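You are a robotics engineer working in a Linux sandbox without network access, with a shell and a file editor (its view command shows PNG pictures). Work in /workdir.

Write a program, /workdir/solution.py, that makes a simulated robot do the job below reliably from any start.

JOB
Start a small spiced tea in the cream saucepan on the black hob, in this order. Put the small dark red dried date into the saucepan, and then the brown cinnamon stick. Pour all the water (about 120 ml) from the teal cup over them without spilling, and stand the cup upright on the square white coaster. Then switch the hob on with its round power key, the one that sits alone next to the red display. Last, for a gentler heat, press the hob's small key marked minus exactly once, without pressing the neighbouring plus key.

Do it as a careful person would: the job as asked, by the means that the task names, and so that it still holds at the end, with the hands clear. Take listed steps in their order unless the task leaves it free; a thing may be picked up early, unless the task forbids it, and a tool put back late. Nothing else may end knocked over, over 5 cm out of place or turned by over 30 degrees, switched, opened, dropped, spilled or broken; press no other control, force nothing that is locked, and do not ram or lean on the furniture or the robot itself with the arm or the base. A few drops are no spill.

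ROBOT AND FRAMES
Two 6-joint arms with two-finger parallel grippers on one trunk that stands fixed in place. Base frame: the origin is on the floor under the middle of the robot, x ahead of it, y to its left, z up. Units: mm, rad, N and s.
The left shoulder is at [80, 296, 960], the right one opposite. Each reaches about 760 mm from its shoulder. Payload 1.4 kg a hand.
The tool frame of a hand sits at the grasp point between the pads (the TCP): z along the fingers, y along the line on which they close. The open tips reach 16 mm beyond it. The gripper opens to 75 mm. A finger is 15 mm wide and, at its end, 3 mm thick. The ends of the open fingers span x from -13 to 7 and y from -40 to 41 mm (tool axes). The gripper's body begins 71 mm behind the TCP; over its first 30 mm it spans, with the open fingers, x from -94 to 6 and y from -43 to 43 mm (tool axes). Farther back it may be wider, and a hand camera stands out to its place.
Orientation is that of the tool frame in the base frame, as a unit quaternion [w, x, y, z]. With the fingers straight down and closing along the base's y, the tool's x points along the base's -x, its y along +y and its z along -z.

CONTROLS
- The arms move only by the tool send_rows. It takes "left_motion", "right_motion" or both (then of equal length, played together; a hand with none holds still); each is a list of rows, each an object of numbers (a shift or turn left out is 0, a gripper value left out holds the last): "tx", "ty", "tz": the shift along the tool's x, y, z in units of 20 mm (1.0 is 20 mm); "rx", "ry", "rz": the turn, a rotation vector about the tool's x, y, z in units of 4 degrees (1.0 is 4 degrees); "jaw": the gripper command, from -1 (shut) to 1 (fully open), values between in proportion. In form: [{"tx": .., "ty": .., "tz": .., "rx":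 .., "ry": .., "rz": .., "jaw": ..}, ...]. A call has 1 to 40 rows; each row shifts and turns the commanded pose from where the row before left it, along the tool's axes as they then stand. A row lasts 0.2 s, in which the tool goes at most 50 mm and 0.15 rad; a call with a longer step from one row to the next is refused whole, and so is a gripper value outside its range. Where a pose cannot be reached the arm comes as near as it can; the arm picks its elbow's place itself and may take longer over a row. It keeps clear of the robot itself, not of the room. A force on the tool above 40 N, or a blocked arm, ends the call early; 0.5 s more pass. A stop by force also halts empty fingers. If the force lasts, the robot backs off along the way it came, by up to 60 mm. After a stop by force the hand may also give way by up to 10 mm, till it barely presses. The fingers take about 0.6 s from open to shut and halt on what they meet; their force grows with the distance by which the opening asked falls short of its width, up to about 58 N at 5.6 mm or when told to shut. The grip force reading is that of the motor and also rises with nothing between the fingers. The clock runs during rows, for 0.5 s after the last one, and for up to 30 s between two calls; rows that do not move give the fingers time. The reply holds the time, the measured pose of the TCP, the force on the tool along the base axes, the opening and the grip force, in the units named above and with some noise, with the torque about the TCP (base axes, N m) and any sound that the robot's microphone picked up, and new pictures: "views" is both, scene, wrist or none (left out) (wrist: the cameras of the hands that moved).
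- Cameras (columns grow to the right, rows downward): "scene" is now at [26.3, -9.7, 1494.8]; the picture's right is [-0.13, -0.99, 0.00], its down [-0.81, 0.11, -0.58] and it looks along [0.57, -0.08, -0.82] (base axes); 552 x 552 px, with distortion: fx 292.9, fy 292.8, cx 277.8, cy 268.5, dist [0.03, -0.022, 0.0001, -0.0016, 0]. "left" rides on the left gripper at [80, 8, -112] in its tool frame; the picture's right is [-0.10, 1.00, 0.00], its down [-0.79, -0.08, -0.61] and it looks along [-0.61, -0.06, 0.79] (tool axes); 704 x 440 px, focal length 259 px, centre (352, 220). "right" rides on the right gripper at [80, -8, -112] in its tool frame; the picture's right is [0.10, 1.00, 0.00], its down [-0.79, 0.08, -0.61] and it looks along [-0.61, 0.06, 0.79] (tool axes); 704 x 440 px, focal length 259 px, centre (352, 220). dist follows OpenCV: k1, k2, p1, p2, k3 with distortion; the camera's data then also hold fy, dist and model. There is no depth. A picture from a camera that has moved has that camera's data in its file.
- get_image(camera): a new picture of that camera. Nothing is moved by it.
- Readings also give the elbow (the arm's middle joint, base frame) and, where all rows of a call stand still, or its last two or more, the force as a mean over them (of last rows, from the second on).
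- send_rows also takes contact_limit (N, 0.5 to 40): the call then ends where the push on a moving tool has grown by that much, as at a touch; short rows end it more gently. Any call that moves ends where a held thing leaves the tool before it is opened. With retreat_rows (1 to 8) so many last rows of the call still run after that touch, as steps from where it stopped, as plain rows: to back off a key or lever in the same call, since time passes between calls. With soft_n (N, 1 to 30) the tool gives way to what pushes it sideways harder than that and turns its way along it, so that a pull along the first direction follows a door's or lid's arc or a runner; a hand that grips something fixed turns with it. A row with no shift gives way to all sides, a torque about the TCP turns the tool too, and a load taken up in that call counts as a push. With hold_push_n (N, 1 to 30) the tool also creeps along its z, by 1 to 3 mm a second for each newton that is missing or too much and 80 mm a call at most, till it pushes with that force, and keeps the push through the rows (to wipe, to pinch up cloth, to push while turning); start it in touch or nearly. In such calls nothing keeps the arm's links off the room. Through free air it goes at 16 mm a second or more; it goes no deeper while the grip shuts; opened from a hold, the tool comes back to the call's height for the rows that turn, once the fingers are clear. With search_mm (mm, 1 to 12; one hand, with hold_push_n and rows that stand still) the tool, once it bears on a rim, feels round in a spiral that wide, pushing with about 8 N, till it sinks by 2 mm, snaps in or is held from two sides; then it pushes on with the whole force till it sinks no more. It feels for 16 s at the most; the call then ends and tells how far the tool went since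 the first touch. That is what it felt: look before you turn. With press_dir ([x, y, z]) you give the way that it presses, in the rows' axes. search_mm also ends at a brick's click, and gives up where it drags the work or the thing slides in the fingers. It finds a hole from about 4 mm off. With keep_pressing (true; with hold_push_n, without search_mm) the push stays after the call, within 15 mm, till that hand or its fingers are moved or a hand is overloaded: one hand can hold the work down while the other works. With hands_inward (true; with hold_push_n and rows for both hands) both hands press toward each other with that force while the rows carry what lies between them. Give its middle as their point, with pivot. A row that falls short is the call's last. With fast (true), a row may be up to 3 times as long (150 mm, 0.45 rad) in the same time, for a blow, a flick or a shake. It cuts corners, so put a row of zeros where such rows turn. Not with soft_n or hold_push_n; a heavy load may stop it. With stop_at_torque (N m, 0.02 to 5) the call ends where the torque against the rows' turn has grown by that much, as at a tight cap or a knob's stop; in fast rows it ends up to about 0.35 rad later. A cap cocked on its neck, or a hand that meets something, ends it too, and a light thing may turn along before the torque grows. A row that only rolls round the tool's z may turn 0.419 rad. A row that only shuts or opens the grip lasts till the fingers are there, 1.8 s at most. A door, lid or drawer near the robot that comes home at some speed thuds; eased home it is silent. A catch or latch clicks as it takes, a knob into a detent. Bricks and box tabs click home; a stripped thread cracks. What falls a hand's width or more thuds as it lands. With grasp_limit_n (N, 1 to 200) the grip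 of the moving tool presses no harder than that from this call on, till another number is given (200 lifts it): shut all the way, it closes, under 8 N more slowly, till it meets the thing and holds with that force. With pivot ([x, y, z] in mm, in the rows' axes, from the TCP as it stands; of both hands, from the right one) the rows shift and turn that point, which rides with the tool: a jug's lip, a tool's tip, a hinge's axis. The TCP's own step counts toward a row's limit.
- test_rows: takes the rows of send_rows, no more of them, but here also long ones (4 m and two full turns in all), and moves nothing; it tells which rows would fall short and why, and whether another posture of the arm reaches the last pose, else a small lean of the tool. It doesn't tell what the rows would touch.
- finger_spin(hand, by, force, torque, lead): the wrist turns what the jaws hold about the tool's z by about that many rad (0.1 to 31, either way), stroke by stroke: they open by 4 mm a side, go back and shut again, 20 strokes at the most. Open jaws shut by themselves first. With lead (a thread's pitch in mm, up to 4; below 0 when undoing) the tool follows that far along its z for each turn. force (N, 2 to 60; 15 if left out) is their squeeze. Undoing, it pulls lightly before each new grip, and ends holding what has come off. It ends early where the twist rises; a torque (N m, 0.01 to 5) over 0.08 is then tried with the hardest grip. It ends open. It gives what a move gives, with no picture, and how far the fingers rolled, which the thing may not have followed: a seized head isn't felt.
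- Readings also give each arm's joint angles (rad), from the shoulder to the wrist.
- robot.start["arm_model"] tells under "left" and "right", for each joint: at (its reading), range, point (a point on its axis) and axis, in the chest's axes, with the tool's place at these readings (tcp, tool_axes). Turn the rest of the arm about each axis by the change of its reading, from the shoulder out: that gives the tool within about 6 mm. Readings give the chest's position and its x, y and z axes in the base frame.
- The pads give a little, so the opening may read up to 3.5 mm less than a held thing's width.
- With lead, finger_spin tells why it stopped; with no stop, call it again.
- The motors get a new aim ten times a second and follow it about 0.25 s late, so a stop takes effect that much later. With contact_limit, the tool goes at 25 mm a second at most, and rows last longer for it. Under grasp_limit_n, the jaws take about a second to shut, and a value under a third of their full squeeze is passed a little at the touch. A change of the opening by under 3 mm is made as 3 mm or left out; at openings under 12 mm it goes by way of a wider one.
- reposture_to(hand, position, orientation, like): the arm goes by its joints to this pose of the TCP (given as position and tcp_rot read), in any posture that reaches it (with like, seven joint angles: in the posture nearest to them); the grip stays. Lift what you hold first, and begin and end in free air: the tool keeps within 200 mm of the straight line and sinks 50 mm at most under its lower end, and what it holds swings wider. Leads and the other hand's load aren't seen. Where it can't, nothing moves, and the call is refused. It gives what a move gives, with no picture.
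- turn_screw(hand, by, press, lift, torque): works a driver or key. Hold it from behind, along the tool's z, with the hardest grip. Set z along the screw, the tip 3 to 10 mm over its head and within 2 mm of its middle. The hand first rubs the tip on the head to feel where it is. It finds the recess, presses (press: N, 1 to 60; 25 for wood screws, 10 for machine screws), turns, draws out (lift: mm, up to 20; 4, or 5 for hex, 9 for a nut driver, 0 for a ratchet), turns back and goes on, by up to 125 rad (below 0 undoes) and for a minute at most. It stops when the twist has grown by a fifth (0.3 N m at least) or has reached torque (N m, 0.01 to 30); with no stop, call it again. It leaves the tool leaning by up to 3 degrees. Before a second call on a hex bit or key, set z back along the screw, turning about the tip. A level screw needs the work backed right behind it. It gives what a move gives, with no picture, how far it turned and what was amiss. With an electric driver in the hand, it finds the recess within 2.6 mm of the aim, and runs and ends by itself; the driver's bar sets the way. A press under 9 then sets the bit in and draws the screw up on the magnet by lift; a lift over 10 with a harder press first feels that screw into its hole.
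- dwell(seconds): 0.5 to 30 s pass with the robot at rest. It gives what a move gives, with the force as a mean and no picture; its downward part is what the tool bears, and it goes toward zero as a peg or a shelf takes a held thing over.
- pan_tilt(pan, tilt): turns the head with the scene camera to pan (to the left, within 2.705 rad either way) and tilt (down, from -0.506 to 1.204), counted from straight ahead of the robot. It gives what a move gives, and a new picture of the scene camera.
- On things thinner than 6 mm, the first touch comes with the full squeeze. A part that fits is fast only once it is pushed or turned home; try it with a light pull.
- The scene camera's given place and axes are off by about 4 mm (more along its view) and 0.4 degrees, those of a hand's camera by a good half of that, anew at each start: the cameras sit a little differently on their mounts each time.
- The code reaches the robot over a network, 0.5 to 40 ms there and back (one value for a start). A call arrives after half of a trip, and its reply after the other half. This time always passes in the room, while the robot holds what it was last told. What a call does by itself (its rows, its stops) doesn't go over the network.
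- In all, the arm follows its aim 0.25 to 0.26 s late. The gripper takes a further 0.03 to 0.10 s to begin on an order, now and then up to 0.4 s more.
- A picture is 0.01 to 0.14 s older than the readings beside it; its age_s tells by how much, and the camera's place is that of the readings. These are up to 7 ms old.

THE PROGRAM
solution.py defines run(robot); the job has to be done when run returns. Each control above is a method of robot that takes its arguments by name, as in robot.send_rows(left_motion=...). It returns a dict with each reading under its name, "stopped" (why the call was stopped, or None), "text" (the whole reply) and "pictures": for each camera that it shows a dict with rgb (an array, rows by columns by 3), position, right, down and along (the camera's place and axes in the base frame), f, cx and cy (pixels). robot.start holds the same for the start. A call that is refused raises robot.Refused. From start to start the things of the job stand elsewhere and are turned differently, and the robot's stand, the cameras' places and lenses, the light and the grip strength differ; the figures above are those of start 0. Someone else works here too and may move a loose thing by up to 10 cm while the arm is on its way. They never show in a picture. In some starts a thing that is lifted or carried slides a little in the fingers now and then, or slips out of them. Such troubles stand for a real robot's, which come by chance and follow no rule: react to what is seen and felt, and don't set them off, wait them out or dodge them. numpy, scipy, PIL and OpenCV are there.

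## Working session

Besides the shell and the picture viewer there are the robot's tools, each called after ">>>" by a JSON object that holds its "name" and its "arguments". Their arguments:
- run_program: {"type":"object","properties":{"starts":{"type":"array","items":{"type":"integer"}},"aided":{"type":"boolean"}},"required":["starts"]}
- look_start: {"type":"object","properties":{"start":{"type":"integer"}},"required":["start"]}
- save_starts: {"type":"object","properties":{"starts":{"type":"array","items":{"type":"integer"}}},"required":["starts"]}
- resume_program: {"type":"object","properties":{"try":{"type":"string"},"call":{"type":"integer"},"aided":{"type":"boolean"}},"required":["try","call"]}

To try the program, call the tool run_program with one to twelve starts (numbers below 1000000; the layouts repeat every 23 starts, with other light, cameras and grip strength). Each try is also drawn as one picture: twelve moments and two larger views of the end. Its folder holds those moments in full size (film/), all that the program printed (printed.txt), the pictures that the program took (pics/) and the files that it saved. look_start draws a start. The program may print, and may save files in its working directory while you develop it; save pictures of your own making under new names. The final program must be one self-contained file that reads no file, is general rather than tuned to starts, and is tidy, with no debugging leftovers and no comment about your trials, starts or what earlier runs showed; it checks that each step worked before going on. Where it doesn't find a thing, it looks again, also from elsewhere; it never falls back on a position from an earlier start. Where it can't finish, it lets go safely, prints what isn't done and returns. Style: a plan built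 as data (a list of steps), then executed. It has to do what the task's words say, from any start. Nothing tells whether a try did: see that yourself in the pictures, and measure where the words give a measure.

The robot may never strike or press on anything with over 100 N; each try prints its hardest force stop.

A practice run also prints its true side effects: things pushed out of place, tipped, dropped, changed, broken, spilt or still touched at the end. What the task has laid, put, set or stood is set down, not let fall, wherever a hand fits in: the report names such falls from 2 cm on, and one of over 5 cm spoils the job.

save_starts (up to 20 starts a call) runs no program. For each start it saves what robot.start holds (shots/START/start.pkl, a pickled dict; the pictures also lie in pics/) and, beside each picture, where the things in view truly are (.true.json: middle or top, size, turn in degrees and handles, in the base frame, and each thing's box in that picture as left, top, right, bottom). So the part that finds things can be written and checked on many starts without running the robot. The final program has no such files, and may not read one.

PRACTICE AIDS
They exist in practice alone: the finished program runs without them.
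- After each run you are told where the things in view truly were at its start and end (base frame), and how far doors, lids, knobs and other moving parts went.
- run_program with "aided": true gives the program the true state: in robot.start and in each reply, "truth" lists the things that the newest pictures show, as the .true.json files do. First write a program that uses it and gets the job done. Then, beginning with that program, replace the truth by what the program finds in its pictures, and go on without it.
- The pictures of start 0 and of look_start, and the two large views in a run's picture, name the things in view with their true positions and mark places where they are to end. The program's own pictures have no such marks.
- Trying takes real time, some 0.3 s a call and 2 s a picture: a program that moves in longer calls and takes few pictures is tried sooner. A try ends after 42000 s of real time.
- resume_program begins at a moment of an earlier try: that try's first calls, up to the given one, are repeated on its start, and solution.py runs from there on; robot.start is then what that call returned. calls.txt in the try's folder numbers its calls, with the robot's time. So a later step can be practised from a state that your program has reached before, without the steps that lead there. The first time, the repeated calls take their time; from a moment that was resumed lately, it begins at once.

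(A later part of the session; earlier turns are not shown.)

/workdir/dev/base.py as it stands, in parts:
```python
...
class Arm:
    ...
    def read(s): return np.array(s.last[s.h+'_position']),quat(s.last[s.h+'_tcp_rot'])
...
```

View /workdir/view/m.jpg

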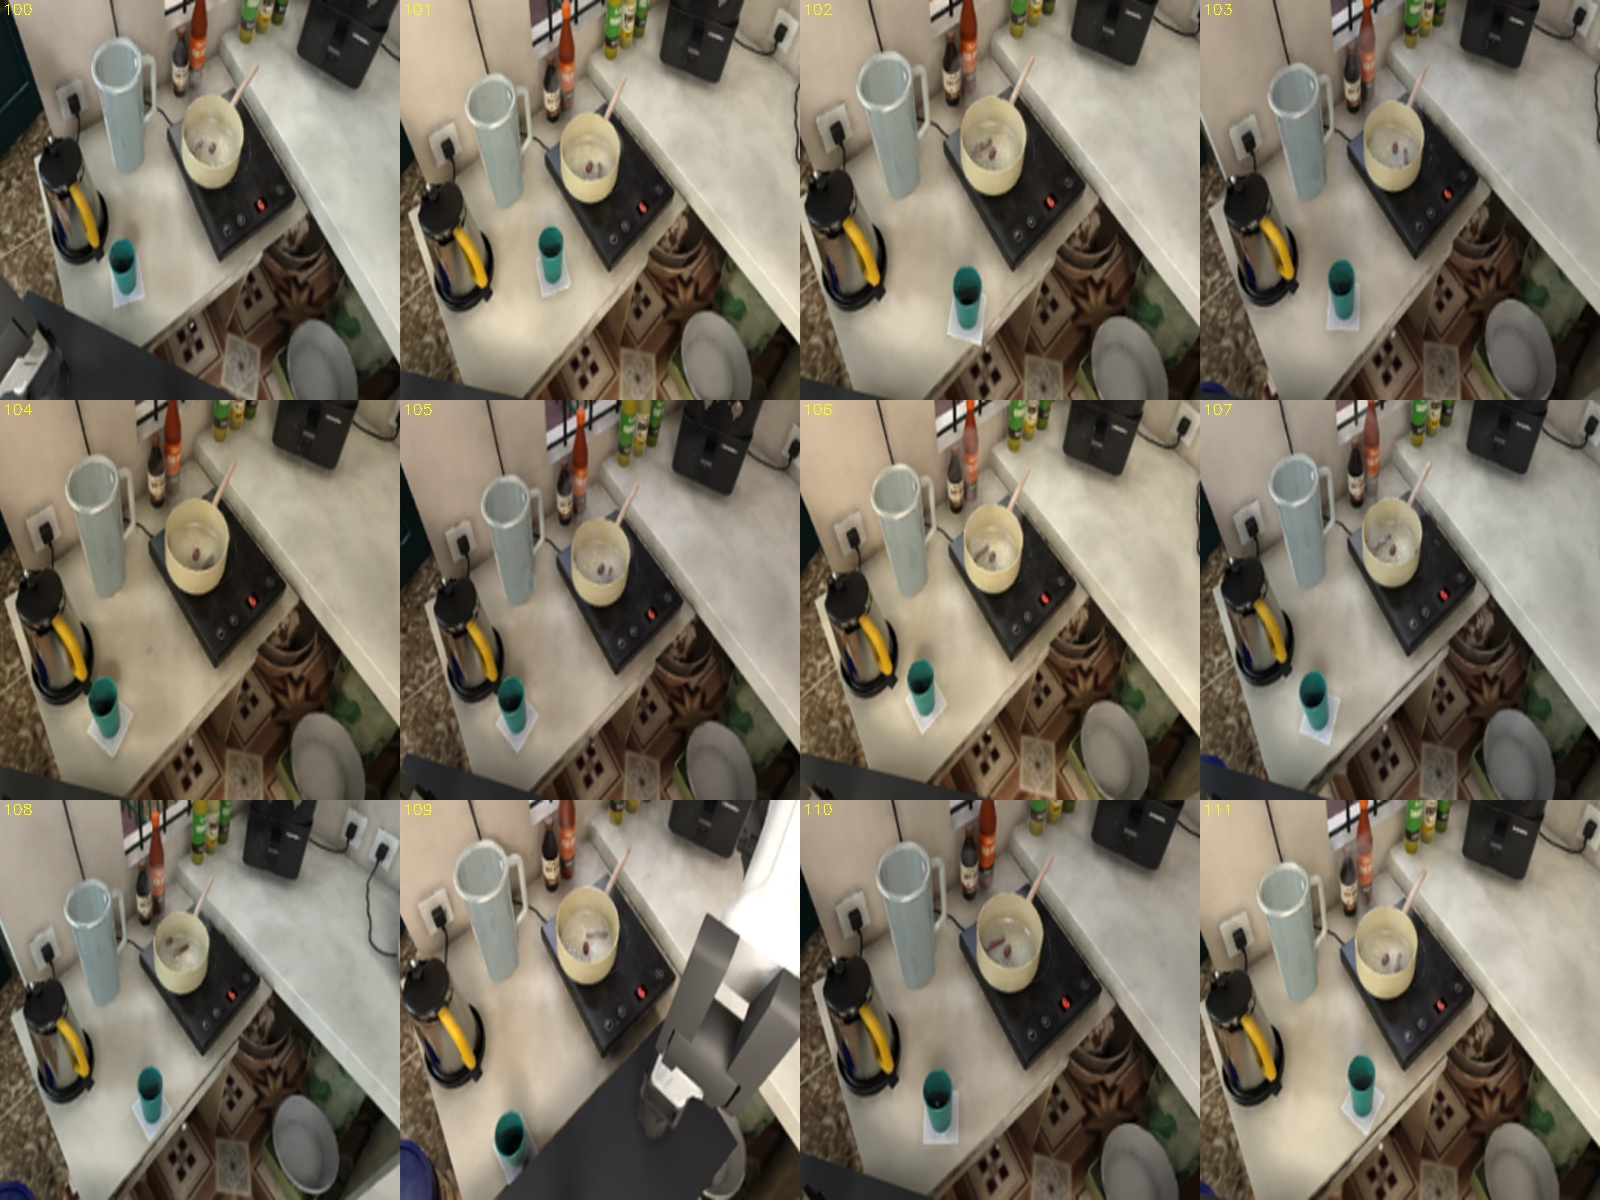

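```bash
cd /workdir; md5sum solution.py; python3 -c "import ast;ast.parse(open('solution.py').read());print('parses')"; grep -nE "open\(|imread|imwrite|pickle|truth|np\.load|np\.save|os\.|DEBUG|TODO|start ?[0-9]+|trial" solution.py; grep -n "print(" solution.py; sed -n 1,22p solution.py
```

```text
b74f4b3d5c651b77b9e54b40c8e562c0  solution.py
parses
1825:            print(f"Trying again to {step.what}: {trouble}.")
1836:            print(f"Stopping: {reason}. Not done: " + "; ".join(left.what for left in PLAN[number:]) + ".")
1840:    print("The tea is started.")
"""Start a spiced tea: date and cinnamon into the pan, water over them, cup on its coaster, hob on, minus once.

The arms' readings are some degrees off, so every picture refines one estimate that holds both the places of
the things and the errors of the joints and cameras. Poses and routes are searched against that estimate.
Units are mm, rad and N, in the base frame unless a name says otherwise.
"""
from contextlib import suppress
from copy import copy
from dataclasses import dataclass

import cv2
import numpy as np
from scipy.interpolate import interp1d
from scipy.linalg import block_diag
from scipy.ndimage import gaussian_filter, gaussian_filter1d, map_coordinates
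from scipy.spatial.transform import Rotation

DEG = np.pi / 180
X, Y, Z = np.eye(3)
RANDOM = np.random.default_rng(0)
```

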